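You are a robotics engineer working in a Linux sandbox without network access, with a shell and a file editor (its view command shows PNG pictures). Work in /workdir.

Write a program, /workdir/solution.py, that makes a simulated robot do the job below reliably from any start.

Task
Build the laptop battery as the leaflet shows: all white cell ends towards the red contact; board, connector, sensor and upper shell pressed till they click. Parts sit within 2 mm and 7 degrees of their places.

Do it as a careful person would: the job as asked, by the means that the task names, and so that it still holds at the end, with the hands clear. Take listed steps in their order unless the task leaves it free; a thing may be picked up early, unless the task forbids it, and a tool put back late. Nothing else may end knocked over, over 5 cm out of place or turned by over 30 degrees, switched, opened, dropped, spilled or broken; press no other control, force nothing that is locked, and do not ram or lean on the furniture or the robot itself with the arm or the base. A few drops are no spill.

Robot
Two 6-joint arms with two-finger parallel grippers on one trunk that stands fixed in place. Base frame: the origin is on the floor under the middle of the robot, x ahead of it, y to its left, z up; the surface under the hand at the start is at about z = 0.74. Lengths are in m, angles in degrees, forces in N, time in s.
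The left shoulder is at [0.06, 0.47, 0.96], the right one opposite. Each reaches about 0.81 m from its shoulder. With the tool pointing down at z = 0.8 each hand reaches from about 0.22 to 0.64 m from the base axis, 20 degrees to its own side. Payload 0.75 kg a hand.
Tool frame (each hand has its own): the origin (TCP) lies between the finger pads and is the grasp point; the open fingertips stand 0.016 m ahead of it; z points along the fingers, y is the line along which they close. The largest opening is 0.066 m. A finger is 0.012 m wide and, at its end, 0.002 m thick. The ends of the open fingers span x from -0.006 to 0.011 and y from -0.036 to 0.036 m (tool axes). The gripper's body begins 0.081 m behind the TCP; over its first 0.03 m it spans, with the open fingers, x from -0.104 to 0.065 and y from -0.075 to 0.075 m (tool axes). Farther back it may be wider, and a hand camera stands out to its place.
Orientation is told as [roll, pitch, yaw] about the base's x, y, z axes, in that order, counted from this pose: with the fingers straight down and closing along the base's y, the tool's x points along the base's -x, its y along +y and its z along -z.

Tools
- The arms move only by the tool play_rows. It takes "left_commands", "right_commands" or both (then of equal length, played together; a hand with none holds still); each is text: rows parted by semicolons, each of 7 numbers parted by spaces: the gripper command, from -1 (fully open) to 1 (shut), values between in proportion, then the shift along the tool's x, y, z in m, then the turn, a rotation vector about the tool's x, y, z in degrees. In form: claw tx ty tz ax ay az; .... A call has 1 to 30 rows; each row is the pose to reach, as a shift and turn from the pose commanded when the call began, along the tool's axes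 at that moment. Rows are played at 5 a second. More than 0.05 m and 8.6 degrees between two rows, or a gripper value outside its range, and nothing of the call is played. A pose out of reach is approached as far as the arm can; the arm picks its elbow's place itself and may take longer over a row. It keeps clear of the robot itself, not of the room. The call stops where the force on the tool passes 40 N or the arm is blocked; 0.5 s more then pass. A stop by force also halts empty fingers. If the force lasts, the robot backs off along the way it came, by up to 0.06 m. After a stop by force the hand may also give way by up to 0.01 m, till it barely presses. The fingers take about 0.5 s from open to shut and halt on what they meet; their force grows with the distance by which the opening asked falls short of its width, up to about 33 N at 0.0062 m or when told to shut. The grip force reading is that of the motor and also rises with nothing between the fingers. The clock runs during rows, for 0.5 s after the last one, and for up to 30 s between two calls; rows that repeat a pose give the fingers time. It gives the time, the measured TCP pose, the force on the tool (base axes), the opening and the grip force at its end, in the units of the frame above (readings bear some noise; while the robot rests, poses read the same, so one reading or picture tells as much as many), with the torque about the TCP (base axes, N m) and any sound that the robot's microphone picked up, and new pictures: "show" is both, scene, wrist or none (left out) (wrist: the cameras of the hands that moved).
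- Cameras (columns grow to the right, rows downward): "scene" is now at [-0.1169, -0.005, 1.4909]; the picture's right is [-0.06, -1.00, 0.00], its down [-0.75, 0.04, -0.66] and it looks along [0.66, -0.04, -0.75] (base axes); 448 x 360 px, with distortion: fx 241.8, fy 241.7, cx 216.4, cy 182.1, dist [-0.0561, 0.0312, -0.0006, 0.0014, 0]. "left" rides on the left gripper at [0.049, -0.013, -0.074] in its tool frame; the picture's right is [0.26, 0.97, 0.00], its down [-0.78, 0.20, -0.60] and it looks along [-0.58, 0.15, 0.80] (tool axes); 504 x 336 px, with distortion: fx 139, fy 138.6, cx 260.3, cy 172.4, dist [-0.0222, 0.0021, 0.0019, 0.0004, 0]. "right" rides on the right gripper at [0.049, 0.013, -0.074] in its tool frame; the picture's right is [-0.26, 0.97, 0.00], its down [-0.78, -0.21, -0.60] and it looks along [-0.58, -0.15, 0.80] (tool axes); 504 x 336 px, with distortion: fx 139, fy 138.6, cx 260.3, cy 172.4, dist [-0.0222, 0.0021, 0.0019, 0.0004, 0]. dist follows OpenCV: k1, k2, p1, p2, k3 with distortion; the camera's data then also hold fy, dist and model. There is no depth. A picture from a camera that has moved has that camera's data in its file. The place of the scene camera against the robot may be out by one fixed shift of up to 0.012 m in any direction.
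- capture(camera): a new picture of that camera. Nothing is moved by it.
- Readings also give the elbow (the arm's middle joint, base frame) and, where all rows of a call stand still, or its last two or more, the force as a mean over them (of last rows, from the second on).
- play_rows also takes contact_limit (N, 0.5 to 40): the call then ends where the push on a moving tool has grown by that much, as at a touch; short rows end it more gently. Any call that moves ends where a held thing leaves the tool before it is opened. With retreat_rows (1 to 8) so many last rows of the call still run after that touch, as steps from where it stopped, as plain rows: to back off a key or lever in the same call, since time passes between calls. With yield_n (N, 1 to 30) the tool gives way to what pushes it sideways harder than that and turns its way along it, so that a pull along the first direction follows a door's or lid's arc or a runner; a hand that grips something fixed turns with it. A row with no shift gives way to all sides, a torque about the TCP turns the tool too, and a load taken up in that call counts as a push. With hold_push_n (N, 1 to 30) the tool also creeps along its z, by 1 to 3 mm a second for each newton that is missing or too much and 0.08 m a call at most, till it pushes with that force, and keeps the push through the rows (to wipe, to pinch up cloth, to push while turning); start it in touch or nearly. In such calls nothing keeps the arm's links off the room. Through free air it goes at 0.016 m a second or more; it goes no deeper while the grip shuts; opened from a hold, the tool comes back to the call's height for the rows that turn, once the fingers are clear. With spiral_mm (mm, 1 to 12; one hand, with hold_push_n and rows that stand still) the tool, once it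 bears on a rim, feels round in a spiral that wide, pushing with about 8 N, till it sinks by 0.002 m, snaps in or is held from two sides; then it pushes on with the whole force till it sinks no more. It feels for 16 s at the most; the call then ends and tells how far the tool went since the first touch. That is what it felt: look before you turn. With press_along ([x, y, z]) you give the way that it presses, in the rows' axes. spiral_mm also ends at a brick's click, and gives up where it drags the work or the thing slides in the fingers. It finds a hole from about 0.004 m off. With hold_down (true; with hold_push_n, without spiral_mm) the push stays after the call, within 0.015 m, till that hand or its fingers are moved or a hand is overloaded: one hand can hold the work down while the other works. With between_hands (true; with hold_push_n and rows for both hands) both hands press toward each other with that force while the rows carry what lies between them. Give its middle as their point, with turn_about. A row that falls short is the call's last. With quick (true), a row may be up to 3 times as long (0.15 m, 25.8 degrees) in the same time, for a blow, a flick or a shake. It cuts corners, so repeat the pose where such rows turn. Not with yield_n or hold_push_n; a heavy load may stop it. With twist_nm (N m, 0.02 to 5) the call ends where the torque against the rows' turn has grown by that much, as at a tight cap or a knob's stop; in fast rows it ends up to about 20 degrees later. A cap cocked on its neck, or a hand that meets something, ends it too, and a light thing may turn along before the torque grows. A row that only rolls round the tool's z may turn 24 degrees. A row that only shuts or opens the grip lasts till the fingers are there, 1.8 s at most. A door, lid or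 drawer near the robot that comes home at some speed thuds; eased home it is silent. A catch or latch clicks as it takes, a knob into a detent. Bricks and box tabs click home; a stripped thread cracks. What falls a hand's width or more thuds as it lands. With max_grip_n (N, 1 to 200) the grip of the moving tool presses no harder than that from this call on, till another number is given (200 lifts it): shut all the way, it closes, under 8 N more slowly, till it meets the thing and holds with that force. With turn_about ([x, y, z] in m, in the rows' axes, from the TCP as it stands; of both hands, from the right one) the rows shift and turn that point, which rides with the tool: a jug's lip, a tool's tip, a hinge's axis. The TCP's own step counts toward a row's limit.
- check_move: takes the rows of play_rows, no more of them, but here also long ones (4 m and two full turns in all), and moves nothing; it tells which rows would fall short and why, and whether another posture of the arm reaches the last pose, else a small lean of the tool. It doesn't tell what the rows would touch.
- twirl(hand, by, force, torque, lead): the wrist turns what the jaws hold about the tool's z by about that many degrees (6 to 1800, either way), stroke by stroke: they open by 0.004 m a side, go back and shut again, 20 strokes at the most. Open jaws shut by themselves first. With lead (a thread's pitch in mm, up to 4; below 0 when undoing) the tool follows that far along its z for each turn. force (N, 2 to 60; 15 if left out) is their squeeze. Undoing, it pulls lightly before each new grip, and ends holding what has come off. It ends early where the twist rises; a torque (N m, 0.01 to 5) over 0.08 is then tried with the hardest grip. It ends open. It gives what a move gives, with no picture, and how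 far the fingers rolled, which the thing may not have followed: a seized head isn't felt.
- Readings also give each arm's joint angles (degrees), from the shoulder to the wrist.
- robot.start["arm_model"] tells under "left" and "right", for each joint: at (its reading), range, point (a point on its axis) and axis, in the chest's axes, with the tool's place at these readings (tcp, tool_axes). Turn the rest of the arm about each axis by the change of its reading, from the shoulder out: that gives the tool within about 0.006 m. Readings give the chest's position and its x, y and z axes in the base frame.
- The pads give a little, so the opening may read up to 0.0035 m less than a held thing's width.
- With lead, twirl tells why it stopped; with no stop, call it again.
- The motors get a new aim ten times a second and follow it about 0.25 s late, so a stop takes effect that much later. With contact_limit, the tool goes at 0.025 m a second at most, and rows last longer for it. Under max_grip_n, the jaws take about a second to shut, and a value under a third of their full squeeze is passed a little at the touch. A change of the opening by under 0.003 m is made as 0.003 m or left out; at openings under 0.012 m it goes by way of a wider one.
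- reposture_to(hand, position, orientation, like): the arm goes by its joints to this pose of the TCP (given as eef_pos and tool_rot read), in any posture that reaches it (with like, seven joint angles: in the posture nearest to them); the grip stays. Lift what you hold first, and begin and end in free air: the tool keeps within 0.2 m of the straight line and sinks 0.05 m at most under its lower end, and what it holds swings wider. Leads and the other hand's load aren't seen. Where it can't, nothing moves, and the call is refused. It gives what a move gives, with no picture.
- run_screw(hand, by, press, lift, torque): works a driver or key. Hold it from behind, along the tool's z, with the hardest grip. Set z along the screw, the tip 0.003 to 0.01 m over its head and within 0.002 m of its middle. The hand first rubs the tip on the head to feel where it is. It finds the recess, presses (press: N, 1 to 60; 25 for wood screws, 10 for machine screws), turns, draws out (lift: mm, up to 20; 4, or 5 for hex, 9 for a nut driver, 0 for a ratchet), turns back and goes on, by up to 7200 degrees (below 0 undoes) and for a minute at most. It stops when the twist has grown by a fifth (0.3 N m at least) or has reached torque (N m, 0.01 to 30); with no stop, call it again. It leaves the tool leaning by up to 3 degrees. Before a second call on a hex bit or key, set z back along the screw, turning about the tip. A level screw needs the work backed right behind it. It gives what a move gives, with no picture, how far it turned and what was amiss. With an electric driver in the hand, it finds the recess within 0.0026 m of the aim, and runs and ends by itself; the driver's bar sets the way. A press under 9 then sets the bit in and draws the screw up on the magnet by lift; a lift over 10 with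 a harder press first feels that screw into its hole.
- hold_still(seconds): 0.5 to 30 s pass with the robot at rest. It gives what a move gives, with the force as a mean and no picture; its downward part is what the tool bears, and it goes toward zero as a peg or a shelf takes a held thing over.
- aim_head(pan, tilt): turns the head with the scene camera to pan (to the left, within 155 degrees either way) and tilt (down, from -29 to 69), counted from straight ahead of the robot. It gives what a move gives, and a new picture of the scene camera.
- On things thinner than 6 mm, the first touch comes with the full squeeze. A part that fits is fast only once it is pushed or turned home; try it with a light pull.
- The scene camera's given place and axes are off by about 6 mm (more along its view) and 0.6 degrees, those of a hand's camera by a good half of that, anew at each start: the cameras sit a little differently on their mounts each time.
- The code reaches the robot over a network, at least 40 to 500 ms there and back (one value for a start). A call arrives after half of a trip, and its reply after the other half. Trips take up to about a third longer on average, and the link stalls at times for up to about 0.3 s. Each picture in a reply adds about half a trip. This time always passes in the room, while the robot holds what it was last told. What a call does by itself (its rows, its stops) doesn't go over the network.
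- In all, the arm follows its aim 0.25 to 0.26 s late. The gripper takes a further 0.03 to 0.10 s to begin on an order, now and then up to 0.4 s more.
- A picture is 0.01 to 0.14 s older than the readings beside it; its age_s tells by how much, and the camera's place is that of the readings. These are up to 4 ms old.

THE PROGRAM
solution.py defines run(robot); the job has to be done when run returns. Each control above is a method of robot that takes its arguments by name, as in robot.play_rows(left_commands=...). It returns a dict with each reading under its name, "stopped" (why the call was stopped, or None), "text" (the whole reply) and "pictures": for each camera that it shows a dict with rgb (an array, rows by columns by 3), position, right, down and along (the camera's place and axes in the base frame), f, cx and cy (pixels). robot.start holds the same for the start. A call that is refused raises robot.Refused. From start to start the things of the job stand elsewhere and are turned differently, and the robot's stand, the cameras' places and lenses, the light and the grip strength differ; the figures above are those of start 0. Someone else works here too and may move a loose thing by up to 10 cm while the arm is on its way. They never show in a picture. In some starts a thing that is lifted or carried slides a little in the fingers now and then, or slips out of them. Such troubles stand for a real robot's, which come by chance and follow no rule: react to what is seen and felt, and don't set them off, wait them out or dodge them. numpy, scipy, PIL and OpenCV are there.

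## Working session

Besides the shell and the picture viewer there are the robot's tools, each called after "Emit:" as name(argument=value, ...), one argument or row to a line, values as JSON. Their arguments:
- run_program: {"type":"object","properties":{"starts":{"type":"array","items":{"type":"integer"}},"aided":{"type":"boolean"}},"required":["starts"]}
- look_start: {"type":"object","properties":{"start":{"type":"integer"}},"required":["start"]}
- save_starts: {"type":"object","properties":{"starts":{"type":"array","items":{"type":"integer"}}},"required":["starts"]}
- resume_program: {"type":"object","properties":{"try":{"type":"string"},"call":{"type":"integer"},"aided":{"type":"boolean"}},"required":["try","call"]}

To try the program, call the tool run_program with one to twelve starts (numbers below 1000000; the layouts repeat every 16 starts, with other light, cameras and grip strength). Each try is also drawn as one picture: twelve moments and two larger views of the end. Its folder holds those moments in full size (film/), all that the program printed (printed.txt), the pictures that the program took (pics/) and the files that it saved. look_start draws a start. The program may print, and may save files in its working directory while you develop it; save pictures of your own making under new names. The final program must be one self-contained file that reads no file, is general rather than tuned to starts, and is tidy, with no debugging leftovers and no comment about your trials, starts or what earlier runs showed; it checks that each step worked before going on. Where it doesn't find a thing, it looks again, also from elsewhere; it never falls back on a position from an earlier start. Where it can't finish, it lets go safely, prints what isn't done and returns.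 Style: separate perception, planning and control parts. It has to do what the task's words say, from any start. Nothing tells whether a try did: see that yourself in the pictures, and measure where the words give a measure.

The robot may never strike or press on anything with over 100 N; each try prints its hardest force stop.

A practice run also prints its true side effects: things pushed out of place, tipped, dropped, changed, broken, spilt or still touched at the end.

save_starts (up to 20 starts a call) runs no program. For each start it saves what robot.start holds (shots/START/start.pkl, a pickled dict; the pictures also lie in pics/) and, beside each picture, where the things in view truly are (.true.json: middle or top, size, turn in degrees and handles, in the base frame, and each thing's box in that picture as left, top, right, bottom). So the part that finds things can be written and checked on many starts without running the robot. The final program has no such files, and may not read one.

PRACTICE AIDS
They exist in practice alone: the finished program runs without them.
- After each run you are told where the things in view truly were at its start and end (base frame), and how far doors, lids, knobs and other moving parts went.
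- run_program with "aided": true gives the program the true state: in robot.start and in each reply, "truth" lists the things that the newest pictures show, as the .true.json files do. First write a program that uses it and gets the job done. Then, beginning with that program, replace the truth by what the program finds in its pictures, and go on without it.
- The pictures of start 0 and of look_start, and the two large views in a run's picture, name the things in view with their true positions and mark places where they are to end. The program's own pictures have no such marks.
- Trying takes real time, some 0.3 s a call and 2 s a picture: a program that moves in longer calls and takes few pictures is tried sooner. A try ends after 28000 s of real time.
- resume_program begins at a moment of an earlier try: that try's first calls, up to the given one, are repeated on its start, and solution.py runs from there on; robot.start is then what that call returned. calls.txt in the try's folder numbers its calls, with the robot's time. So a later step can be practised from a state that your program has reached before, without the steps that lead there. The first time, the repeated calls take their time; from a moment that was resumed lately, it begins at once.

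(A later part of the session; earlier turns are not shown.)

```bash
cd /workdir && cat src/f_plan.py
```

```text
# ======================================================================================
# Planning: grasps, room for the hand, and ways through the air
# ======================================================================================

FINGER_POINTS = np.array([(x, y, z) for z in (16, 13, 10, 6, 1, -6, -16, -32, -55)
                          for x in np.linspace(max(-2.1 - 0.37 * (16 - z), -25.6), 7.8 + 0.22 * (16 - z), 3)
                          for y in (0.1 + 0.102 * (16 - z), 1.5 + 0.44 * (16 - max(z, -38)))])
BODY = Shape().box((-104, 68), (-75, 75), (-125, -79), BLACK).box((-45, 45), (-45, 45), (-240, -111), BLACK)
BODY_CORNERS = np.array([(x, y, -79) for x in np.linspace(-104, 68, 8) for y in np.linspace(-75, 75, 7)]
                        + [(x, y, -125) for x in (-104, -18, 68) for y in (-75, 0, 75)]
                        + [(x, y, z) for x in (-45, 45) for y in (-45, 45) for z in (-170, -240)])
BODY_POINTS = np.array([*itertools.product((-34, -3, 28), np.linspace(-76, 76, 7), [-77]),
                        *itertools.product((-34, 28), (-76, -38, 38, 76), [-108]),
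                        *itertools.product((42, 64), (-25, 0, 25), [-66]), (64, -25, -92), (64, 25, -92),
                        *itertools.product((-62, -85), (-24, 0, 24), [-82]),
                        *itertools.product([-118], (-24, 0, 24), (-98, -135)),
                        *itertools.product((-42, 42), (-42, 0, 42), (-170, -240))])


def finger_cloud(openings):
    """The points of both fingers, for each opening."""
    one = FINGER_POINTS + np.multiply.outer(np.asarray(openings, float) / 2, Y)[..., None, :]
    return np.concatenate([one, one * [1, -1, 1]], -2)


def hand_cloud(opening):
    return np.r_[finger_cloud(opening), BODY_POINTS]


def clearance(points, solids):
    """The least distance of each set of points from (shape, pose) solids, up to 30 mm."""
    flat = points.reshape(-1, 3)
    least = np.full(len(flat), 30.0)
    for shape, T in solids:
        corners = apply(T, np.concatenate(shape.corners))
        near = np.flatnonzero(flat[:, 2] < corners[:, 2].max() + 30)
        near = near[((flat[near] > corners.min(0) - 30) & (flat[near] < corners.max(0) + 30)).all(1)]
        if len(near):
            least[near] = np.minimum(least[near], shape.clearance(apply(inv(T), flat[near])))
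    return least.reshape(points.shape[:-1]).min(-1)


def pointing(tip, yaw=0.0, lean=0.0, towards=0.0):
    """The tool pose with the fingertips at a place, pointing down and, by lean, towards a heading."""
    return shift(tip) @ turn(Z, towards) @ turn(Y, -lean) @ turn(Z, yaw - towards) @ DOWN @ inv(TIP)


def drawn_back(tool, way):
    return tool @ shift(0, 0, -way)


def spread_for(width):
    """The opening with which fingers come to a part of that width."""
    return np.minimum(np.where(width < 10, width + 12, width + 9.5), OPEN)


def loosened(kind, width):
    """The opening with which fingers leave a part."""
    return np.minimum(width + (4 if kind is CELL else 9), OPEN)


def hands_apart(tool, width, tools, widths, spare):
    """How much room a hand leaves each of some others on one part, while either is open."""
    room = np.full(len(tools), np.inf)
    for opening, openings in (width, spread_for(widths)), (spread_for(width), widths):
        theirs, mine = inv(tool) @ tools, inv(tools) @ tool
        bodies = np.minimum(BODY.clearance(apply(theirs, BODY_CORNERS)), BODY.clearance(apply(mine, BODY_CORNERS)))
        room = np.minimum(room, bodies.min(1) / 3 - 1.5 - spare)
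        for points, gap in ((apply(theirs, finger_cloud(openings)), opening),
                            (apply(mine, finger_cloud(opening)), openings[:, None])):
            room = np.minimum(room, BODY.clearance(points).min(1) - 6)
            points[..., 1] = np.abs(points[..., 1]) - gap / 2
            room = np.minimum(room, FINGERS[1].clearance(points).min(1))
    return room


class Grasp(collections.namedtuple("Grasp", "arm tool width in_air", defaults=[False])):
    """An arm's hold on a part: the tool's pose in the part's frame, the width in the fingers,
    and whether the part is taken from the other hand or from the table."""


class Grasps:
    """All ways to hold a kind of part, with a cost for being off the middle or aslant."""

    def __init__(self, kind):
        half, found = kind.half, []
        for close, entry, side in itertools.product(range(3), range(3), (-1, 1)):
            if close == entry or half[close] > 29 or (kind in (CELL, LID) and (close, entry, side) != (0, 2, 1)):
                continue
            along = 3 - close - entry
            last = half[along] - (8.5 if kind is CELL else 5)
            offsets = np.linspace(-last, last, 2 * int(last / 12) + 3)
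            if kind is BOARD and close == 0:
                offsets = CHIPS if entry == 2 else ()
            across, normal = np.eye(3)[close], side * np.eye(3)[entry]
            for lean, offset, flip in itertools.product(range(-40, 41, 10), offsets, (-1, 1)):
                corner = 5 * abs(np.sin(np.radians(lean)))
                depth = min({CELL: 12.0, LID: 9.0}.get(kind, 7.0), 2 * half[entry] - corner)
                ahead = apply(turn(across, lean), -normal)
                tip = normal * (half[entry] - depth) + offset * np.eye(3)[along]
                axes = np.c_[np.cross(flip * across, ahead), flip * across, ahead]
                cost = (lean / (35 if half[entry] > 4 else 25)) ** 2 + 2 * (offset / (half[along] + 15)) ** 2
                found.append((pose(axes, tip) @ inv(TIP), 2 * half[close], cost))
        self.tools, self.widths, self.costs = map(np.array, zip(*found))
        self.spun = kind.alike[:, None] @ self.tools
        self.sides = kind.alike if kind is CELL else [UPRIGHT, FACE_UP, FACE_DOWN, *(turn(X, a) for a in (90, 180, 270))]

    def side_for(self, tool):
        """How a part comes to lie when it is set down by a hand that holds it so."""
        return min(self.sides, key=lambda side: (side @ tool)[2, 2])

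    def passing(self, tool, width, spare=0.0):
        """For each grasp: the cost of taking the part over with it from a hand that holds it so,
        and the tool pose for that. Plans for later keep some room to spare."""
        spun = self.spun[::1 + len(self.spun) // 20]
        apart = np.degrees(np.arccos((spun[..., :3, 2] @ tool[:3, 2]).clip(-1, 1)))
        able = (apart > 65) & (apart < 135) & (np.linalg.norm((spun @ TIP - tool @ TIP)[..., :3, 3], axis=-1) > 5)
        room = np.zeros(able.shape)
        room[able] = hands_apart(tool, width, spun[able], np.broadcast_to(self.widths, able.shape)[able], spare)
        room /= np.where(np.abs(spun[..., :3, 1] @ tool[:3, 1]) > 0.8, 4, 1)
        cost = np.where(room > 1, 2 / room.clip(1, 6) + ((apart - 95) / 50) ** 2, np.inf)
        return cost.min(0), spun[cost.argmin(0), np.arange(len(self.tools))]

    def cost_like(self, tool):
        return self.costs[np.linalg.norm((self.spun - tool)[..., :3, :] / (1, 1, 1, 30), axis=(2, 3)).min(0).argmin()]

    @functools.lru_cache(maxsize=None)
    def passing_from(self, index):
        return self.passing(self.tools[index], self.widths[index], 2.5)


GRASPS = {kind: Grasps(kind) for kind in KINDS}


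class Entry:
    """The way of a part into its seat with one end, the toe, ahead of the other, the heel.
    deep: how high the toe is as it slides. low, slant: its height and the share of the tilt as the heel goes in.
    Neither may bring the part to bear on its catch. last: where it is let go; a cell's fingers must stay
    above the parts beside it."""

    State = collections.namedtuple("State", "toe heel back across")

    def __init__(self, kind, seat, end):
        self.kind, self.seat, self.end = kind, seat, end
        self.toe, self.heel = (shift(0, side * kind.half[1], -kind.half[2]) for side in (end, -end))
        self.ahead, self.aside = end * seat[:3, 1], seat[:3, 0]
        rise = 2 * kind.half[1] * np.sin(np.radians(kind.tilt))
        self.deep = max(kind.mouth - rise, kind.catch - 0.3 * rise)
        self.slant = min(0.6, (kind.mouth - kind.catch - 2.4) / (0.7 * rise))
        self.low = max(self.deep - 1, kind.catch - 0.3 * self.slant * rise - 0.5)
        self.last = self.pose(11.5, across=-1) if kind is CELL else seat

    def pose(self, height, tilt=0.0, back=0.0, across=0.0, yaw=0.0):
        """The part with its toe that far over, behind and beside its place, and a share of the tilt."""
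        tilted = about(self.toe, [0, 0, 0, -self.end * tilt * self.kind.tilt, 0, 0])
        return self.seat @ shift(across, -self.end * back, height) @ tilted @ turn(Z, yaw)

    def state(self, T):
        toe, heel = ((inv(self.seat @ point) @ T @ point)[:3, 3] for point in (self.toe, self.heel))
        return self.State(toe[2], heel[2], -self.end * toe[1], toe[0])

    def strayed(self, T):
        """Whether a flat part is beside its slot."""
        return self.kind is not CELL and abs(self.state(T).across) > 3.4

    def sunk(self, T):
        """Whether both ends of a flat part are in its slot."""
        return self.kind not in (CELL, LID) and max(self.state(T)[:2]) < self.kind.mouth - 1 and not self.strayed(T)


class Planner:
    """Plans within what the bench knows."""

    REGRASP, FEW, TALL = 2.0, 14, 170

    def __init__(self, bench, arms):
        self.bench, self.arms, self.tried = bench, arms, []

    @staticmethod
    def closeness(tools, poses, way):
        """For a stack of tool poses: from 0 for each that is far from some poses to 1 for each that is the same."""
        return sum(np.exp(-np.linalg.norm((tools - T)[..., :3, :] / (0.6, 0.6, 0.6, way), axis=(-2, -1))) for T in poses)

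    def stand_cost(self, arm, tools, openings, but=None, spare=1.0):
        """What it costs to have the tool at a stack of poses; infinite where it cannot be.
        Plans for later keep something to spare, so that a closer look does not upset them."""
        cost, able = np.full(tools.shape[:-2], np.inf), tools[..., 2, 2] < -0.6 - 0.06 * spare
        margin = np.zeros(able.shape)
        margin[able] = np.minimum(arm.calibration.margin(tools[able]),
                                  arm.calibration.margin(drawn_back(tools[able], 35)) + 1)
        able &= margin > 2.5 * spare
        if able.any():
            solids, chosen = self.bench.solids(but), tools[able]
            tips, body = apply(chosen, finger_cloud(np.broadcast_to(openings, able.shape)[able])), apply(chosen, BODY_POINTS)
            beside = clearance(tips, solids)
            over = np.minimum(clearance(body, solids), body[..., 2].min(1) - TABLE_Z)
            cramped = self.bench.clutter.cost(tips, body) if self.bench.clutter else 0
            cost[able] = np.where((tips[..., 2].min(1) > TABLE_Z - 5 + 2 * spare) & (beside > spare - 0.8) & (over > 6 * spare),
                                  2 / (1 + beside.clip(0)) ** 2 + 8 / over.clip(3) + 4 / margin[able].clip(2)
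                                  + 3 * (1 + chosen[:, 2, 2]) + cramped + 10 * self.closeness(chosen, arm.mishaps, 60),
                                  np.inf)
        return cost

    def pick_costs(self, arm, part, but=None):
        """For each symmetry and grasp. A grasp like one that has been tried in vain costs more, and
        so does one with a finger higher than the other: a cell would roll out under it."""
        grasps = GRASPS[part.kind]
        tools = part.lying @ grasps.spun
        return (self.stand_cost(arm, tools, spread_for(grasps.widths), but or part) + grasps.costs
                + 2 * self.closeness(tools, self.tried, 20) + 50 * np.abs(tools[..., 2, 1]) ** 3)

    @staticmethod
    def stretch_cost(arm, seat, tools):
        """A nearly stretched arm is too clumsy for the short parts, which are pressed at their middle."""
        central = tools - np.multiply.outer((tools @ TIP)[..., 1, 3], shift(Y) - np.eye(4))
        return ((17 - arm.calibration.margin(seat @ central)).clip(0, 20) / 4) ** 2

    def place_costs(self, arm, part, place, tools, widths, spare=1.0):
        """For each end that may lead, each symmetry and each of the tool poses."""
        kind, costs = part.kind, []
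        tools = np.where((widths < 2 * kind.half[0] + 1)[:, None, None], kind.alike[:, None] @ tools, np.eye(4))
        entries = [Entry(kind, self.bench.seat(place), end) for end in (1, -1)]
        openings = loosened(kind, widths) + 4 * spare * (kind is CELL)
        home = self.stand_cost(arm, entries[0].last @ tools, openings, part, spare)
        if kind in (CONNECTOR, SENSOR):
            home += self.stretch_cost(arm, entries[0].seat, tools)
        for entry in entries:
            costs.append(np.full(home.shape, np.inf))
            able = np.isfinite(home)
            leading = entry.pose(entry.deep, 1, 1.5) @ tools[able]
            costs[-1][able] = 0.6 * home[able] + 3 * self.closeness(leading, self.tried, 20) + 0.4 * self.stand_cost(
                arm, leading, np.broadcast_to(widths, able.shape)[able], part, spare)
        return np.array(costs)

    def entry(self, part, place):
        """The cost, the symmetry and the way for putting a part in as it is held; or None."""
        costs = self.place_costs(part.holder, part, place, inv(part.in_hand)[None], np.array([part.width]), 0.0)[..., 0]
        end, spin = np.unravel_index(costs.argmin(), costs.shape)
        if np.isfinite(costs.min()):
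            return costs.min(), inv(part.kind.alike[spin]), Entry(part.kind, self.bench.seat(place), (1, -1)[end])

    def holds(self, part, place):
        """The least cost of bringing a part to its place, and the series of grasps for that: it may change
        hands twice, of which the first time by way of the table. If it is held, that grasp is the first."""
        grasps, plans, starts = GRASPS[part.kind], [(np.inf, None)], []
        ends = {arm: self.place_costs(arm, part, place, grasps.tools, grasps.widths).min((0, 1)) + 2 * grasps.costs
                for arm in self.arms}
        if part.holder:
            held, direct = Grasp(part.holder, inv(part.in_hand), part.width), self.entry(part, place)
            starts.append((0.0, held, UPRIGHT, lambda: grasps.passing(held.tool, held.width)))
            plans += [(direct[0] + 2 * grasps.cost_like(held.tool), [held])] if direct else []
        for arm in () if part.holder else self.arms:
            costs = self.pick_costs(arm, part)
            spins, costs = part.kind.alike[costs.argmin(0)], costs.min(0)
            for k in {*self.cheapest(costs), *self.cheapest(costs + ends[arm])[:1]}:
                grasp = Grasp(arm, spins[k] @ grasps.tools[k], grasps.widths[k])
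                starts.append((costs[k], grasp, spins[k], functools.partial(grasps.passing_from, k)))
                plans.append((costs[k] + ends[arm][k], [grasp]))
        best, fee = min(plans, key=lambda plan: plan[0]), self.REGRASP + 0.5 * part.regrasps
        starts.sort(key=lambda start: start[0])
        for cost, *start in starts:
< truncated lines 262-273 >
...ker])[:3]]
        for last in self.cheapest(ends[giver]) if part.kind not in (CELL, LID) else ():
            rest = start + fee + ends[giver][last]
            if rest < best[0]:
                via = onward + grasps.costs + grasps.passing_from(last)[0]
                options += [(rest + via[k], k, last) for k in self.cheapest(via)[:2]]
        for cost, k, last in sorted(options, key=lambda option: option[0]):
            series = [grasp, Grasp(taker, spin @ tools[k], grasps.widths[k], True)]
            series += [] if last is None else [Grasp(giver, spin @ grasps.tools[last], grasps.widths[last], True)]
            if cost < best[0] and all(self.meeting(*pair) is not None for pair in zip(series, series[1:])):
                return cost, series
        return best

    def by_stopover(self, part, ends, best, fee, start, grasp):
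        """The best plan so far, or a better one in which the part is set down from that grasp."""
        grasps, options = GRASPS[part.kind], []
        above = np.where((part.kind is CELL) | ((grasps.side_for(grasp.tool) @ grasps.tools)[:, 2, 2] < -0.7), 0, np.inf)
        for arm in self.arms:
            options += [(ends[arm][k], [Grasp(arm, grasps.tools[k], grasps.widths[k])])
                        for k in self.cheapest(ends[arm] + above)[:2]]
            for last in self.cheapest(np.where(above, ends[arm], np.inf))[:4] if start + fee + 1 < best[0] else ():
                via = fee + ends[arm][last] + grasps.costs + grasps.passing_from(last)[0] + above
                options += [(via[k], [Grasp(arm.other, grasps.tools[k], grasps.widths[k]),
                                      Grasp(arm, grasps.tools[last], grasps.widths[last], True)])
                            for k in self.cheapest(via)[:1]]
        for cost, series in sorted(options, key=lambda option: option[0]):
            if start + cost + 1 < best[0] and (len(series) == 1 or self.meeting(*series) is not None):
                cost += start + self.stopover(part, grasp, series[0])[0]
                best = min(best, (cost, [grasp, *series]), key=lambda plan: plan[0])
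        return best

    def cheapest(self, costs):
        order = np.argsort(costs)[:self.FEW]
        return order[np.isfinite(costs[order])].tolist()

    def trial_poses(self):
        chance, poses = np.random.default_rng(0), np.tile(np.eye(4), (20000, 1, 1))
        poses[:, :3, :3] = Rotation.random(len(poses), chance).as_matrix()
        poses[:, :3, 3] = chance.uniform((330, -50, 830), (420, 50, 980), (len(poses), 3))
        return poses

    def meeting(self, giving, taking):
        """A pose in the air for a part, at which both hands can hold it; or None."""
        poses = self.trial_poses
        for grasp in giving, taking:
            ahead = poses[:, :3, :3] @ grasp.tool[:3, 2]
            poses = poses[(ahead[:, 2] < -0.2) & (ahead[:, 1] * grasp.arm.sign < -0.3)]
        cost = 0.008 * poses[:, 2, 3]
        for grasp in giving, taking:
            tools, calibration = poses @ grasp.tool, grasp.arm.calibration
            margin = np.minimum(calibration.margin(tools), calibration.margin(drawn_back(tools, 60)))
            body = apply(tools, BODY_CORNERS[[0, 6, 49, 55, 56, 58, 62, 64]]).min(1)
            able = (margin > 6) & (body[:, 2] > TABLE_Z + 50) & (body[:, 0] > 180)
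            cost += np.where(able, 10 / margin.clip(1) + (1 + tools[:, 2, 2]) ** 2 + np.abs(tools[:, 0, 2] - 0.2), np.inf)
        return poses[cost.argmin()] if np.isfinite(cost).any() else None

    def room_for(self, part, poses):
        """How much bare table there is round a part at each of some poses. A lost part may still be where it was."""
        points, lost = apply(poses, part.kind.cloud), [(kind.solid, T) for kind, T in self.bench.decoys]
        return np.minimum(self.bench.clutter.at(self.bench.clutter.room, points).min(1),
                          clearance(points, self.bench.solids(part) + lost))

    def stopover(self, part, giving, taking=None):
        """The cost and the pose of a place on the table where a hand can set a part down, and
        where it can be taken again with a given grasp. If it is only to be got rid of, it may be let go askew."""
        kind, chance, side = part.kind, np.random.default_rng(0), GRASPS[part.kind].side_for(giving.tool)
        if not taking and (side @ giving.tool)[2, 2] > -0.75:
            side = pose((DOWN @ inv(giving.tool))[:3, :3])
        tips = apply(side @ giving.tool, finger_cloud(spread_for(giving.width)))
        poses = np.tile(np.eye(4), (8000, 1, 1))
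        poses[:, :3, :3] = Chain.spin(2, chance.uniform(-180, 180, len(poses)))
        poses[:, :2, 3] = chance.uniform((285, -300), (640, 300), (len(poses), 2))
        poses[:, 2, 3] = TABLE_Z + max(kind.height(side), -2.9 - tips[:, 2].min())
        holds = [giving._replace(tool=side @ giving.tool)]
        holds += [taking if kind is CELL else taking._replace(tool=side @ taking.tool)] if taking else []
        for arm, tool, *_ in holds:
            poses = poses[arm.calibration.margin(poses @ tool) > 4]
        room = self.room_for(part, poses @ side) if len(poses) else np.zeros(0)
        poses, room = poses[room > 8][:300], room[room > 8][:300]
        cost = 12 / room + sum(self.stand_cost(arm, poses @ tool, spread_for(width), part) for arm, tool, width, _ in holds)
        return (cost.min(), poses[cost.argmin()] @ side) if np.isfinite(cost).any() else (np.inf, None)

    def touch(self, part, points, yaws=range(0, 360, 30)):
        """The cost, the arm and the tool pose for bringing shut fingers to the first of some points on a part,
        and on to the others."""
        tools = np.array([pointing(points[0], yaw, lean, towards) for yaw in yaws
                          for lean, towards in [(0, 0), *itertools.product(range(8, 49, 8), range(-90, 91, 15))]])
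        costs = np.array([np.mean([self.stand_cost(arm, shift(point - points[0]) @ tools, 0.0, part, 0.5)
                                   for point in points], 0) for arm in self.arms])
        arm, k = np.unravel_index(costs.argmin(), costs.shape)
        return costs.min(), self.arms[arm], tools[k]

    def pull(self, part):
        """A way to shift a part with the fingertips to where it is easier to grip, or at least nearer: the arm,
        the tool pose behind the part, the shift and where the part will then lie; or None.
        It will not get up on a rest, and close to one the fingers have no room."""
        def remoteness(T):
            return min(np.linalg.norm(T[:3, 3] - arm.chain.shoulder) for arm in self.arms)

        def ground(T, margin=0):
            return clutter.at(clutter.ground, apply(T, part.kind.cloud + margin * np.sign(part.kind.cloud)))

        T, clutter, best = part.lying, self.bench.clutter, (np.inf, None)
        under = TABLE_Z + REST_HEIGHT * (T[2, 3] - part.kind.height(T) > TABLE_Z + 3.5)
        for side in (shift(T[:3, 3]) @ turn(Z, heading(T[:3, 1]) + 90 * quarter) for quarter in range(4)):
            half = np.abs(apply(inv(side) @ T, np.concatenate(part.kind.shape.corners))).max(0)
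            spread, options = 0.64 * (half[0] ** 2 + half[1] ** 2), []
            for lever, length in itertools.product(np.linspace(8 - half[1], half[1] - 8, 5) if half[1] > 30 else [0.0],
                                                   (18, 32, 55, 80)):
                share = length / (lever ** 2 + spread)
                moved = about(side, [-share * spread, 0, 0, 0, 0, np.degrees(share * lever)]) @ T
                moved[2, 3] = min(np.median(ground(moved)), under) + part.kind.height(T)
                moved = Part(part.kind, moved)
                pick = min(self.pick_costs(arm, moved, part).min() for arm in self.arms)
                cost = (min(pick, 15 + (remoteness(moved.lying) - remoteness(T)) / 20) + length / 60 + 2 * (half[0] > 2 * half[1])
                        + 0.3 * max(10 - self.room_for(part, moved.lying[None])[0], 0)
                        + 0.8 * max(ground(moved.lying, 6).max() - under, 0))
                options += [(cost, lever, length, moved.lying, gap) for gap in (16, 12, 8)]
            for cost, lever, length, lying, gap in sorted(options, key=lambda option: option[0]):
                if cost - gap / 4 + 0.5 < best[0]:
                    tip = apply(side, (half[0] + gap - 7 * (part.kind is CELL), lever, max(half[2] - 2, 3 - half[2])))
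                    touch, arm, tool = self.touch(part, [tip, tip - (length + gap / 2) * side[:3, 0]])
                    if cost + touch - gap / 4 < best[0]:
                        best = cost + touch - gap / 4, (arm, tool, -(length + gap / 2) * side[:3, 0], lying)
        return best[1]

    def sights(self, arm, seed):
        """Five poses from which a hand sees much of the lower shell, in postures as unlike as may be."""
        chance, shell = np.random.default_rng(seed), self.bench.shell
        tools = np.array([pointing(shell[:3, 3] + (x, arm.sign * y, z), *angles) for x, y, z, *angles in
                          chance.uniform((-90, 0, 55, -180, 0, -180), (30, 170, 90, 180, 30, 180), (2000, 6))])
        tools = tools[np.isfinite(self.stand_cost(arm, tools, OPEN))]
        seen = apply(inv(tools) @ shell, [(x, y, 10) for x in (-25, 25) for y in np.linspace(-110, 110, 12)])
        seen = ((abs(seen[..., 0] - 57) < 53) & (abs(seen[..., 1]) < 130)).sum(1)
        tools = tools[seen >= np.percentile(seen, 70)]
        q = arm.calibration.posture(tools) * [2, 2, 1, 2, 2, 0.6]
        chosen = [abs(q[:, 3:] - [0, 140, 0]).sum(1).argmin()]
        for _ in range(4):
            chosen.append(np.linalg.norm(q[:, None] - q[chosen], axis=2).min(1).argmax())
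        return tools[sorted(chosen, key=lambda k: q[k, 5])]

    def best_sights(self, arm, tools, costs, apart):
        """Up to three of some poses for looking from, well apart from each other."""
        costs = (costs + self.stand_cost(arm, tools, OPEN) + self.bench.clutter.depth(apply(tools, hand_cloud(OPEN)))
                 + abs(arm.calibration.posture(tools)[:, 5]) / 90)
        chosen = []
        while len(chosen) < 3 and costs.min() < 9:
            chosen.append(tools[costs.argmin()])
            costs[np.linalg.norm(tools[:, :2, 3] - chosen[-1][:2, 3], axis=1) < apart] = np.inf
        return chosen

    def tools_round(self, spot, low, high, lean, count):
        """Poses by chance, with the fingertips in a box round a spot on the table."""
        chance = np.random.default_rng(len(self.bench.decoys))
        offsets, angles = chance.uniform(low, high, (count, 3)), chance.uniform((-180, 0, -180), (180, lean, 180), (count, 3))
        return np.array([pointing(np.r_[spot[:2], TABLE_Z] + offset, *angle) for offset, angle in zip(offsets, angles)])

    def closer_sights(self, arm, spot):
        """Low poses from which a hand sees the table round a spot."""
        tools = self.tools_round(spot, (-110, -110, 70), (70, 110, 120), 30, 1000)
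        aim = apply(inv(tools), [np.r_[spot[:2], TABLE_Z]])[:, 0]
        return self.best_sights(arm, tools, np.hypot(aim[:, 0] - 55, aim[:, 1]) / 20, 70)

    def side_sights(self, arm, part):
        """Poses from which a hand sees one of a part's long edges squarely and at full length."""
        T, half = part.lying, part.kind.half
        tools, worth = self.tools_round(T[:3, 3], (-80, -80, 15), (80, 80, 60), 45, 6000), []
        for side in 1, -1:
            ends = apply(inv(tools) @ T, half * [(0, -1, side), (0, 1, side)])
            rays, seen = ends - arm.mount[:3, 3], apply(inv(arm.mount), ends)
            pixels = seen[..., :2] / seen[..., 2:].clip(1)
            free = np.isinf(cast(fingers(UPRIGHT, OPEN), arm.mount[:3, 3], rays.reshape(-1, 3))[0]).reshape(-1, 2)
            facing = -side * (rays.mean(1) * (T[:3, 2] @ tools[:, :3, :3])).sum(1) / np.linalg.norm(rays.mean(1), axis=1)
            shown = (facing > 0.5) & (free & (np.abs(pixels) < (1.5, 1.05)).all(-1)).all(1)
            worth.append(shown * facing * np.linalg.norm(pixels[:, 0] - pixels[:, 1], axis=1))
        worth = np.max(worth, 0) * (clearance(apply(tools, hand_cloud(OPEN)), self.bench.solids()) > 10)
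        return self.best_sights(arm, tools, 1 / (worth + 1e-6), 30)

    def crowded(self, tool):
        """Whether the body of a low hand is over other things. They may be higher than they look."""
        clutter, body = self.bench.clutter, apply(tool, BODY_POINTS)
        return clutter and clutter.at(clutter.beside, body[body[:, 2] < TABLE_Z + self.TALL]).any()

    def route(self, arm, goal):
        """Joint postures from where the arm is to a pose, on the lowest way that clears everything."""
        ends = arm.q, arm.calibration.posture(goal)
        held = [part for part in self.bench.parts if part.holder is arm]
        cloud = np.concatenate([hand_cloud(arm.opening)] + [apply(part.in_hand, part.kind.cloud) for part in held])
        best, heights = None, (110, 160, 220) if self.crowded(arm.tool) else (0, 70, 110, 160, 220)
        for height in heights if self.bench.clutter else (100,):
            vias = [ends[0], *(self.raised(arm, q, height) for q in ends), ends[1]]
            path = np.concatenate([self.joint_steps(arm, a, b) for a, b in zip(vias, vias[1:]) if a is not b])
            if not self.bench.clutter:
                return path
            points = apply(arm.calibration.tool(np.r_[[ends[0]], path]), cloud)
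            solid = np.minimum(clearance(points, self.bench.solids() + arm.other.solids()), points[..., 2].min(1) - TABLE_Z)
            way, lack = [np.linalg.norm(points[:, 0] - points[k, 0], axis=1) for k in (0, -1)], 0
            for weight, room in (3, solid), (1, 30 - self.bench.clutter.depth(points - 20 * Z)):
                wanted = np.minimum(room[0] + 0.2 * way[0], room[-1] + 0.2 * way[1]).clip(max=31) - 3
                lack += weight * (wanted - room).clip(0).max()
            if lack <= 0:
                return path
            if best is None or lack < best[0] - 1:
                best = lack, path
        return best[1]

    @staticmethod
    def raised(arm, q, height):
        """The posture with the fingertips at least that high over the table."""
        tool = arm.calibration.tool(q)
        lift = TABLE_Z + height - (tool @ TIP)[2, 3]
        if lift <= 0:
            return q
        inward = unit((arm.chain.shoulder - tool[:3, 3]) * (1, 1, 0))
        tools = np.array([shift(lift * Z + way * inward) @ tool for way in range(0, 100, 5)])
        return arm.calibration.posture(tools[arm.calibration.margin(tools).clip(max=4).argmax()]).clip(Chain.LOW, Chain.HIGH)

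    @staticmethod
    def joint_steps(arm, a, b):
        sweep = arm.chain.forward(a + np.linspace(0, 1, 13)[:, None] * (b - a))
        length, angle = np.sum([distance(A, B) for A, B in zip(sweep, sweep[1:])], 0)
        count = int(max(length / 36, angle / 7.5)) + 1
        return a + np.linspace(0, 1, count + 1)[1:, None] * (b - a)
```

```bash
cd /workdir && cat src/g_arm.py src/h_handle.py | cut -c1-200 | head -c 29500
```

```text
# ======================================================================================
# Control of one arm
# ======================================================================================

class Trouble(Exception):
    """A step did not go as planned."""


class Ear:
    """A catch snaps as it takes and pops as it lets go. Counts those that hold."""

    def __init__(self):
        self.caught, self.clicked, self.popped_at = 0, False, np.zeros(3)

    def hear(self, text, spot):
        for sound in re.findall("snap|click|pop", " ".join(re.findall("heard.*", text))):
            self.clicked = sound != "pop"
            self.caught += 1 if self.clicked else -1
            self.popped_at = self.popped_at if self.clicked else spot


class Arm:
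    """Moves one arm so that its tool truly gets where it is wanted, and takes its pictures."""

    def __init__(self, robot, side, ear):
        self.robot, self.ear, self.side, self.sign = robot, ear, side, 1 if side == "left" else -1
        shoulder = np.add(robot.start["chest position"], robot.start["arm_model"][side]["point"][1])
        self.chain = Chain(1000 * shoulder)
        self.calibration, self.lag = Calibration(self.chain), Lag()
        self.way, self.opening, self.command = np.zeros(6), OPEN, None
        self.gain, self.mishaps, self.other = 1.0, [], None
        self.read(robot.start)
        self.mount = inv(self.told) @ View(robot.start["pictures"][side]).told

    def read(self, reply):
        turned = Rotation.from_euler("xyz", reply[self.side + "_tool_rot"], degrees=True).as_matrix()
        self.told = pose(turned, 1000 * np.array(reply[self.side + "_eef_pos"])) @ DOWN
        self.q = self.chain.inverse(self.told)
        self.gap = 1000 * reply[self.side + "_finger_gap"]
        self.force = np.linalg.norm(reply[self.side + "_wrist_force"])
        self.calibration.move_to(self.q)
        self.ear.hear(reply["text"], self.told[:3, 3])
        self.reply = reply

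    @property
    def tool(self):
        return self.calibration.tool(self.q)

    def solids(self):
        return fingers(self.tool, self.gap) + [(BODY, self.tool)]

    def anchor(self):
        """Rows count from the commanded pose, which is known only after a move to a given pose."""
        for _ in range(4):
            command = self.chain.forward(self.chain.limited(self.q + self.lag.expected(self.q, np.zeros(6))))
            angles = Rotation.from_matrix((command @ DOWN)[:3, :3]).as_euler("xyz", degrees=True)
            try:
                self.read(self.robot.reposture_to(hand=self.side, position=command[:3, 3] / 1000, orientation=angles,
                                                  like=self.reply[self.side + "_joint angles"]))
                self.command, self.way = command, np.zeros(6)
                return
            except self.robot.Refused:
                note("ANCHOR REFUSED")  #dev
                self.play([shift((10, 0, 12) @ self.told[:3, :3])])
        raise Trouble("the %s arm cannot get free" % self.side)

    def play(self, steps, **extra):
        rows = ";".join("%.4f %.6f %.6f %.6f %.4f %.4f %.4f" % (1 - 2 * self.opening / OPEN, *v[:3] / 1000, *v[3:])
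                        for v in map(to_vector, steps))
        try:
            self.read(self.robot.play_rows(**{self.side + "_commands": rows}, **extra))
        except self.robot.Refused as refusal:
            raise Trouble("a move of the %s arm was refused: %s" % (self.side, refusal))

    def commands(self, postures):
        """Commanded poses, near enough to each other, that make up for sag and friction."""
        poses, last = [self.command], self.q
        for q in postures:
            self.way = np.where(abs(q - last) > 0.04, np.sign(q - last), self.way)
            goal = self.chain.limited(q + self.lag.expected(q, self.way))
            poses += between(poses[-1], self.chain.forward(goal), 48, 8.4)
            last = q
        return poses[1:]

    def run(self, postures, rest=1, free=True, show=False):
        """Pass through joint postures. In free air, the rest of the lag is learnt."""
        if self.command is None:
            self.anchor()
        start, poses = self.q, self.commands(postures)
        poses += [poses[-1] if poses else self.command] * (rest + show)
        while poses:
            now, poses = poses[:20], poses[20:]
            self.play(inv(self.command) @ now, **{"show": "wrist"} if show and not poses else {})
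            self.command = now[-1]
            trace_call(self, free)  #dev
            stopped = self.reply["stopped"]
            if stopped:
                self.other.command, self.other.gap = None, 1000 * self.reply[self.other.side + "_finger_gap"]
            if stopped or "out of reach" in self.reply["text"]:
                self.command, free = None, False
                if len(postures) and (stopped or poses or distance(self.told, now[-1])[0] > 25):
                    self.mishaps.append(self.tool)
                    raise Trouble("the %s arm was stopped" % self.side)
        if free and len(postures):
            self.lag.learn(self.q, self.way, self.chain.inverse(self.command) - self.q, abs(self.q - start).max())
        return self.view() if show else None

    def view(self):
        picture = self.reply["pictures"].get(self.side) or self.robot.capture(camera=self.side)["pictures"][self.side]
        view = View(picture, self.gain)
        view.arm, view.q, view.gap = self, self.q, self.gap
        trace_view(view)  #dev
        return self.place(view)

    def place(self, view):
        """Give one of this arm's pictures its pose, by what is now known of the arm."""
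        self.calibration.move_to(view.q)
        view.tool = self.calibration.tool(view.q)
        view.pose = view.tool @ self.mount
        return view

    def move(self, goal, step=30.0, **how):
        return self.run(self.calibration.posture(np.array(between(self.tool, goal, step))), **how)

    def bear(self, goal, force, rows=2, **how):
        """Aim for a pose and, as far as something is in the way, push on it with a force."""
        q = self.calibration.posture(goal)
        start = self.q if self.command is None else self.chain.inverse(self.command) - self.lag.expected(self.q, self.way)
        end = q + self.chain.give(q, force)
        return self.run(start + np.linspace(0, 1, rows + 1)[1:, None] * (end - start), free=False, **how)

    def relax(self):
        """Stay in place and push on nothing."""
        self.way = np.zeros(6)
        self.run([self.q], free=False)

    def miss(self, goal, point=TIP):
        """From where a point of the tool is to where it would be at the goal."""
        return (goal @ point)[:3, 3] - (self.tool @ point)[:3, 3]

    def settle(self, goal, tolerance=0.8, point=TIP, tries=4, free=True):
        """The joints stick and slip, so a pose is approached again until it is met."""
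        for _ in range(tries):
            if np.linalg.norm(self.miss(goal, point) / tolerance) < 1:
                return
            self.move(goal, free=free)

    def creep(self, goal, **how):
        """Go down step by step, and give up as soon as something holds the hand back."""
        for step in between(self.tool, goal, 12):
            self.move(step, free=False)
            note("creep", self.miss(step))  #dev
            if self.miss(step)[2] < -6:
                self.mishaps.append(goal)
                raise Trouble("the %s hand has touched something" % self.side)
        return self.move(goal, **how)

    def grip(self, opening, rest=3, show=False):
        """After a stop, the fingers go first: getting free may lift the hand."""
        self.opening = opening
        if self.command is None:
            self.play([UPRIGHT] * 4)
        return self.run([], rest, show=show)
# ======================================================================================
# Control: looking round, and handling parts
# ======================================================================================

class Rig:
    """Both arms and the bench, with the moves through free air and the looks at the table."""

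    def __init__(self, robot):
        self.robot, self.bench, self.ear = robot, Bench(), Ear()
        self.arms = [Arm(robot, side, self.ear) for side in ("left", "right")]
        self.arms[1].other, self.arms[0].other = self.arms
        self.planner = Planner(self.bench, self.arms)

    def travel(self, arm, goal, **how):
        if not self.planner.crowded(goal):
            return arm.run(self.planner.route(arm, goal), **how)
        above = self.planner.raised(arm, arm.calibration.posture(goal), 100)
        arm.run(self.planner.route(arm, arm.calibration.tool(above)))
        return arm.creep(goal, **how)

    def descend(self, arm, goal, **how):
        return arm.creep(goal, **how) if self.planner.crowded(goal) else arm.move(goal, 15, **how)

    @staticmethod
    def parked(arm):
        return pointing([300, 380 * arm.sign, 1000], -30 * arm.sign)

    def park(self, arm):
        if distance(arm.tool, self.parked(arm))[0] > 40:
            self.travel(arm, self.parked(arm))

    def make_way(self, arm):
        self.park(arm.other)

    def scene(self):
        return View(self.robot.capture(camera="scene")["pictures"]["scene"])

    def get_ready(self):
        """Find the lower shell, learn how the hands and their cameras truly sit, and find the parts."""
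        bench = self.bench
        for arm in self.arms:
            self.park(arm)
        scene = self.scene()
        score, bench.shell = find_shell(scene)
        for pan in 0, 25, -25:
            if score < 0.6:
                scene = View(self.robot.aim_head(pan=pan, tilt=52)["pictures"]["scene"])
                score, bench.shell = find_shell(scene)
        if score < 0.6:
            raise Trouble("the lower shell is not to be seen")
        scene.rgb *= table_gain(scene, bench.shell)
        views = []
        for arm in self.arms:
            wide = self.look_over(arm)
            arm.gain = np.median([table_gain(view, bench.shell) for view in wide], 0)
            for view in wide:
                view.rgb *= arm.gain
            views += wide + self.calibrate(arm)
            self.park(arm)
        bench.take_stock([view.arm.place(view) for view in views] + [scene], KINDS, True)

    def look_over(self, arm):
        spots = (320, 400), (480, 400), (470, 170), (320, 90)
        return [self.travel(arm, pointing([x, y * arm.sign, 950]), show=True) for x, y in spots]

    def calibrate(self, arm):
        views = []
        for seed in range(3):
            fresh = []
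            for goal, opening in zip(self.planner.sights(arm, seed), (OPEN, OPEN, 36, OPEN, 36)):
                arm.opening = opening
                fresh.append(self.travel(arm, goal, show=True))
            calibrate_camera(arm, fresh[:4])
            views = fresh + views
            if self.bench.calibrate(arm, views) < 0.25:
                note("calibrated", arm.side, arm.calibration.x[:15])  #dev
                return views
        raise Trouble("the %s hand's camera does not make out the lower shell" % arm.side)

    def search(self, kind, everywhere):
        """Look closely where a part was last seen and, if need be, over the whole table."""
        bench, views, spots = self.bench, [], self.bench.last_seen.get(kind, [])[:1]
        for arm in self.arms:
            goals = [goal for spot in spots for goal in self.planner.closer_sights(arm, spot)]
            if goals or everywhere or not spots:
                self.make_way(arm)
                arm.opening = OPEN
                views += [self.travel(arm, goal, show=True) for goal in goals]
                views += self.look_over(arm) if everywhere or not spots else []
                self.park(arm)
        scene = self.scene()
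        scene.rgb *= table_gain(scene, bench.shell)
        bench.take_stock(views + [scene], [kind], not everywhere and not spots)

    def look_at_shell(self, count=0):
        """Pictures of the lower shell from close by; the hands take turns at it, the nearer one first."""
        arm, views = self.arms[(count + int(self.bench.shell[1, 3] < 0)) % 2], []
        self.make_way(arm)
        arm.opening = OPEN
        for goal in self.planner.sights(arm, count)[1:4]:
            views.append(self.travel(arm, goal, show=True))
            self.bench.register(views[-1])
        return views

    def inspect(self):
        """Strike off the seated parts that are not to be seen from any side, and tell whether all are there."""
        missing = [part for part in self.bench.parts if part.place is not None and part.kind not in CONTACTS]
        for count in range(4):
            missing = missing and self.bench.unseen(missing, self.look_at_shell(count))
        for part in missing:
            self.bench.lose(part)
        return not missing


class Handler:
    """Picks parts up, passes them on and sets them down. A step ends early, with nothing amiss,
    where a closer look shows that it has to be planned anew."""

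    ROUGH, NEAR = np.array([6, 6, 4, 5, 5, 7.0]), np.array([2, 2, 2, 1.5, 1.5, 2])
    SLIPPED = np.array([1.5, 0.3, 1.0, 2, 3.5, 1.2])

    def __init__(self, rig):
        self.rig, self.bench, self.planner = rig, rig.bench, rig.planner

    def watch(self, part, view, spread=SLIPPED):
        """See that a part is still in the hand, and how."""
        if part.dropped:
            raise Trouble("the %s has slipped out" % part.kind.name)
        self.bench.locate_held(part, view, spread)

    def sight(self, part, views, spread):
        if not self.bench.locate(part, views, spread):
            self.bench.lose(part)
            raise Trouble("the %s is not where it was seen" % part.kind.name)

    def close_on(self, part, grasp):
        """The last of the way to a part, and the grip."""
        arm, goal = grasp.arm, part.lying @ grasp.tool
        part.tries, part.shaky = part.tries + 1, True
        arm.settle(drawn_back(goal, 11), 1.0)
        arm.move(goal, 5, free=False)
        arm.settle(goal, 1.2, tries=2, free=False)
        miss = arm.miss(goal)
        note("at the grasp", arm.side, miss)  #dev
        if np.linalg.norm(miss) > 4.5:
            arm.mishaps += [goal] if np.linalg.norm(miss) > 8 and not part.holder else []
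            raise Trouble("the fingers do not get to the %s" % part.kind.name)
        if miss[2] < -0.8 and not part.holder:
            arm.relax()
        arm.grip(0, 5)
        note("gap %.1f of %.1f" % (arm.gap, grasp.width))  #dev
        if not max(0.45 * grasp.width, grasp.width - 4) < arm.gap < grasp.width + 0.5:
            raise Trouble("the fingers have not got the %s" % part.kind.name)
        part.grasped(arm, grasp.width)

    def look_for_pins(self, part, arm):
        """Look at the connector from the side till it is plain which edge has the pins."""
        for goal in self.planner.side_sights(arm, part):
            if part.undecided:
                arm.opening = OPEN
                self.sight(part, [self.rig.travel(arm, goal, show=True)], self.ROUGH)

    def come_to(self, part, grasp):
        """Bring the open fingers up to a part, and tell whether the grasp still fits it."""
        arm, planned = grasp.arm, part.lying
        if part.kind is CONNECTOR and part.undecided:
            self.look_for_pins(part, arm)
            if distance(planned, part.lying)[1] > 25:
                return False
        arm.opening = max(spread_for(grasp.width), 30)
        views = [self.rig.travel(arm, drawn_back(part.lying @ grasp.tool, 45), show=True)]
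        self.sight(part, views, self.ROUGH)
        tips = apply(part.lying @ grasp.tool, finger_cloud(arm.opening))
        for other in self.bench.parts:
            if other is not part and other.place is None and clearance(tips, [(other.kind.solid, other.lying)]) < 8:
                self.bench.locate(other, views, self.ROUGH / 2)
        if distance(planned, part.lying)[1] > 25 or np.isinf(
                self.planner.stand_cost(arm, part.lying @ grasp.tool[None], spread_for(grasp.width), part, 0.3)[0]):
            return False
        arm.opening, planned = spread_for(grasp.width), part.lying
        views.append(self.rig.descend(arm, drawn_back(planned @ grasp.tool, 15), show=True))
        self.sight(part, views, self.NEAR)
        return distance(planned, part.lying)[1] < 25

    def pick(self, part, grasp):
        if part.tries > 4:
            self.bench.lose(part)
            raise Trouble("the %s cannot be picked up" % part.kind.name)
        part.tries += 1
        self.planner.tried.append(part.lying @ grasp.tool)
        self.rig.make_way(grasp.arm)
        if self.come_to(part, grasp):
            self.close_on(part, grasp)
        self.planner.tried.pop()
        if part.holder:
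            self.lift(part)

    def lift(self, part):
        if self.bench.in_shell(part) and part.pose[2, 3] < TABLE_Z + 30 and not self.draw_out(part, 10):
            self.let_go(part)
            raise Trouble("the %s is stuck in the lower shell" % part.kind.name)
        self.watch(part, part.holder.move(shift(0, 0, 24) @ part.holder.tool, 8, show=True))

    def draw_out(self, part, rise):
        """Lift a part straight off the light lower shell. If that is seen to come along, lower it and
        lift in another way. False if the part does not come free."""
        arm, shell = part.holder, self.bench.shell
        arm.relax()
        start, middle = arm.tool, pose(shell[:3, :3], part.pose[:3, 3])
        if rise < 1.5 or part.kind in (CELL, LID):
            return True
        for pitch, yaw in (0, 0), (0, 2), (0, -2), (6, 0), (-6, 0):
            lifted = about(middle, [0, 0, rise, pitch, 0, yaw]) @ start
            if not self.bench.shell_lifted(arm.bear(lifted, 0.2 * shell[:3, 0], 4, show=True)):
                return True
            note("CAME ALONG", pitch, yaw)  #dev
            arm.move(start, 2, free=False)
        return False

    def hand_over(self, part, giving, taking):
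        giver, taker, planned = giving.arm, taking.arm, part.in_hand
        self.rig.park(taker)
        self.watch(part, self.rig.travel(giver, self.planner.meeting(giving, taking) @ giving.tool, show=True))
        if np.greater(distance(planned, part.in_hand), (3, 8)).any():
            return
        part.lying, taker.opening = part.pose, max(spread_for(taking.width), 30)
        self.rig.travel(taker, drawn_back(part.lying @ taking.tool, 70))
        views = []
        for way, spread in (38, [2.5, 3, 1, 1.5, 1.5, 1.5]), (13, [1.5, 1.5, 0.6, 1.2, 1.2, 1.2]):
            views.append(taker.move(drawn_back(part.lying @ taking.tool, way), 15, show=True))
            self.bench.locate_offered(part, views, spread)
            if distance(planned, part.in_hand)[1] > 45:
                return taker.move(drawn_back(taker.tool, 60))
            taker.opening = spread_for(taking.width)
        part.regrasps += 1
        self.close_on(part, taking)
        giver.grip(spread_for(giving.width))
        giver.move(drawn_back(giver.tool, 55), 12)
        self.rig.park(giver)
        self.watch(part, taker.grip(0, 0, show=True))

    def let_go(self, part):
        """Ease off without lifting, open the fingers, draw them off and see where the part stays."""
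        arm = part.holder
        with contextlib.suppress(Trouble):
            if part.kind is CELL:
                arm.relax()
            else:
                arm.bear(arm.tool, -1.5 * Z, 1)
        part.released()
        arm.grip(loosened(part.kind, part.width))
        arm.move(drawn_back(arm.tool, 12), 4, free=False)
        arm.opening = max(arm.opening, 30)
        return arm.move(drawn_back(arm.tool, 16), 8, show=True)

    def set_down(self, part, taking=None):
        arm = part.holder
        spot = self.planner.stopover(part, Grasp(arm, inv(part.in_hand), part.width), taking)[1]
        if spot is None:
            raise Trouble("there is no room for the %s" % part.kind.name)
        self.rig.make_way(arm)
        self.watch(part, self.rig.travel(arm, shift(0, 0, 22) @ spot @ inv(part.in_hand), show=True))
        spot = min((spot @ twin for twin in part.kind.twins), key=lambda T: distance(T, part.pose)[1])
        arm.move(shift(0, 0, 4) @ spot @ inv(part.in_hand), 8)
        arm.bear(spot @ inv(part.in_hand), -2.5 * Z, 4)
        part.regrasps += 1
        self.sight(part, [self.let_go(part)], self.NEAR)

    def touch(self, arm, tool):
        """Bring shut fingertips down on something, and give the pose in which they bear on it."""
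        arm.settle(shift(0, 0, 7) @ tool, 1.0)
        for depth in 1.5, 4, 7:
            arm.move(shift(0, 0, -depth) @ tool, 3, free=False)
            if arm.miss(shift(0, 0, -depth) @ tool)[2] < -1.2:
                break
        return arm.tool

    def lift_off(self, arm):
        arm.relax()
        arm.move(shift(0, 0, 14) @ arm.tool, 5, free=False)
        arm.opening = 36
        return arm.move(drawn_back(arm.tool, 20), 10, show=True)

    def pull_nearer(self, part):
        """Hook the fingertips behind a part that is too far away to be gripped, and draw it nearer."""
        plan = not self.bench.in_shell(part) and self.planner.pull(part)
        if not plan:
            self.bench.lose(part)
            raise Trouble("the %s is out of reach" % part.kind.name)
        arm, tool, way, moved = plan
        note("pull", arm.side, tool[:3, 3], tool[:3, 2], way)  #dev
        self.rig.make_way(arm)
        planned, arm.opening = part.lying, 36
        self.sight(part, [self.rig.travel(arm, drawn_back(shift(0, 0, 12) @ tool, 35), show=True)], self.ROUGH)
        if np.greater(distance(planned, part.lying), (8, 10)).any():
            return
        tool, arm.opening = part.lying @ inv(planned) @ tool, 0
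        self.rig.descend(arm, shift(0, 0, 12) @ tool)
        arm.settle(shift(0, 0, 9) @ tool, 1.5)
        arm.move(shift(0, 0, -3) @ tool, 3, free=False)
        arm.bear(shift(way - 4 * Z) @ tool, unit(way) - 0.5 * Z, 18)
        note("pulled", arm.miss(shift(way) @ tool))  #dev
        part.lying, part.tries = moved, 0
        arm.move(shift(-4 * unit(way)) @ arm.tool, 2, free=False)
        self.sight(part, [self.lift_off(arm)], 1.5 * self.ROUGH)
```

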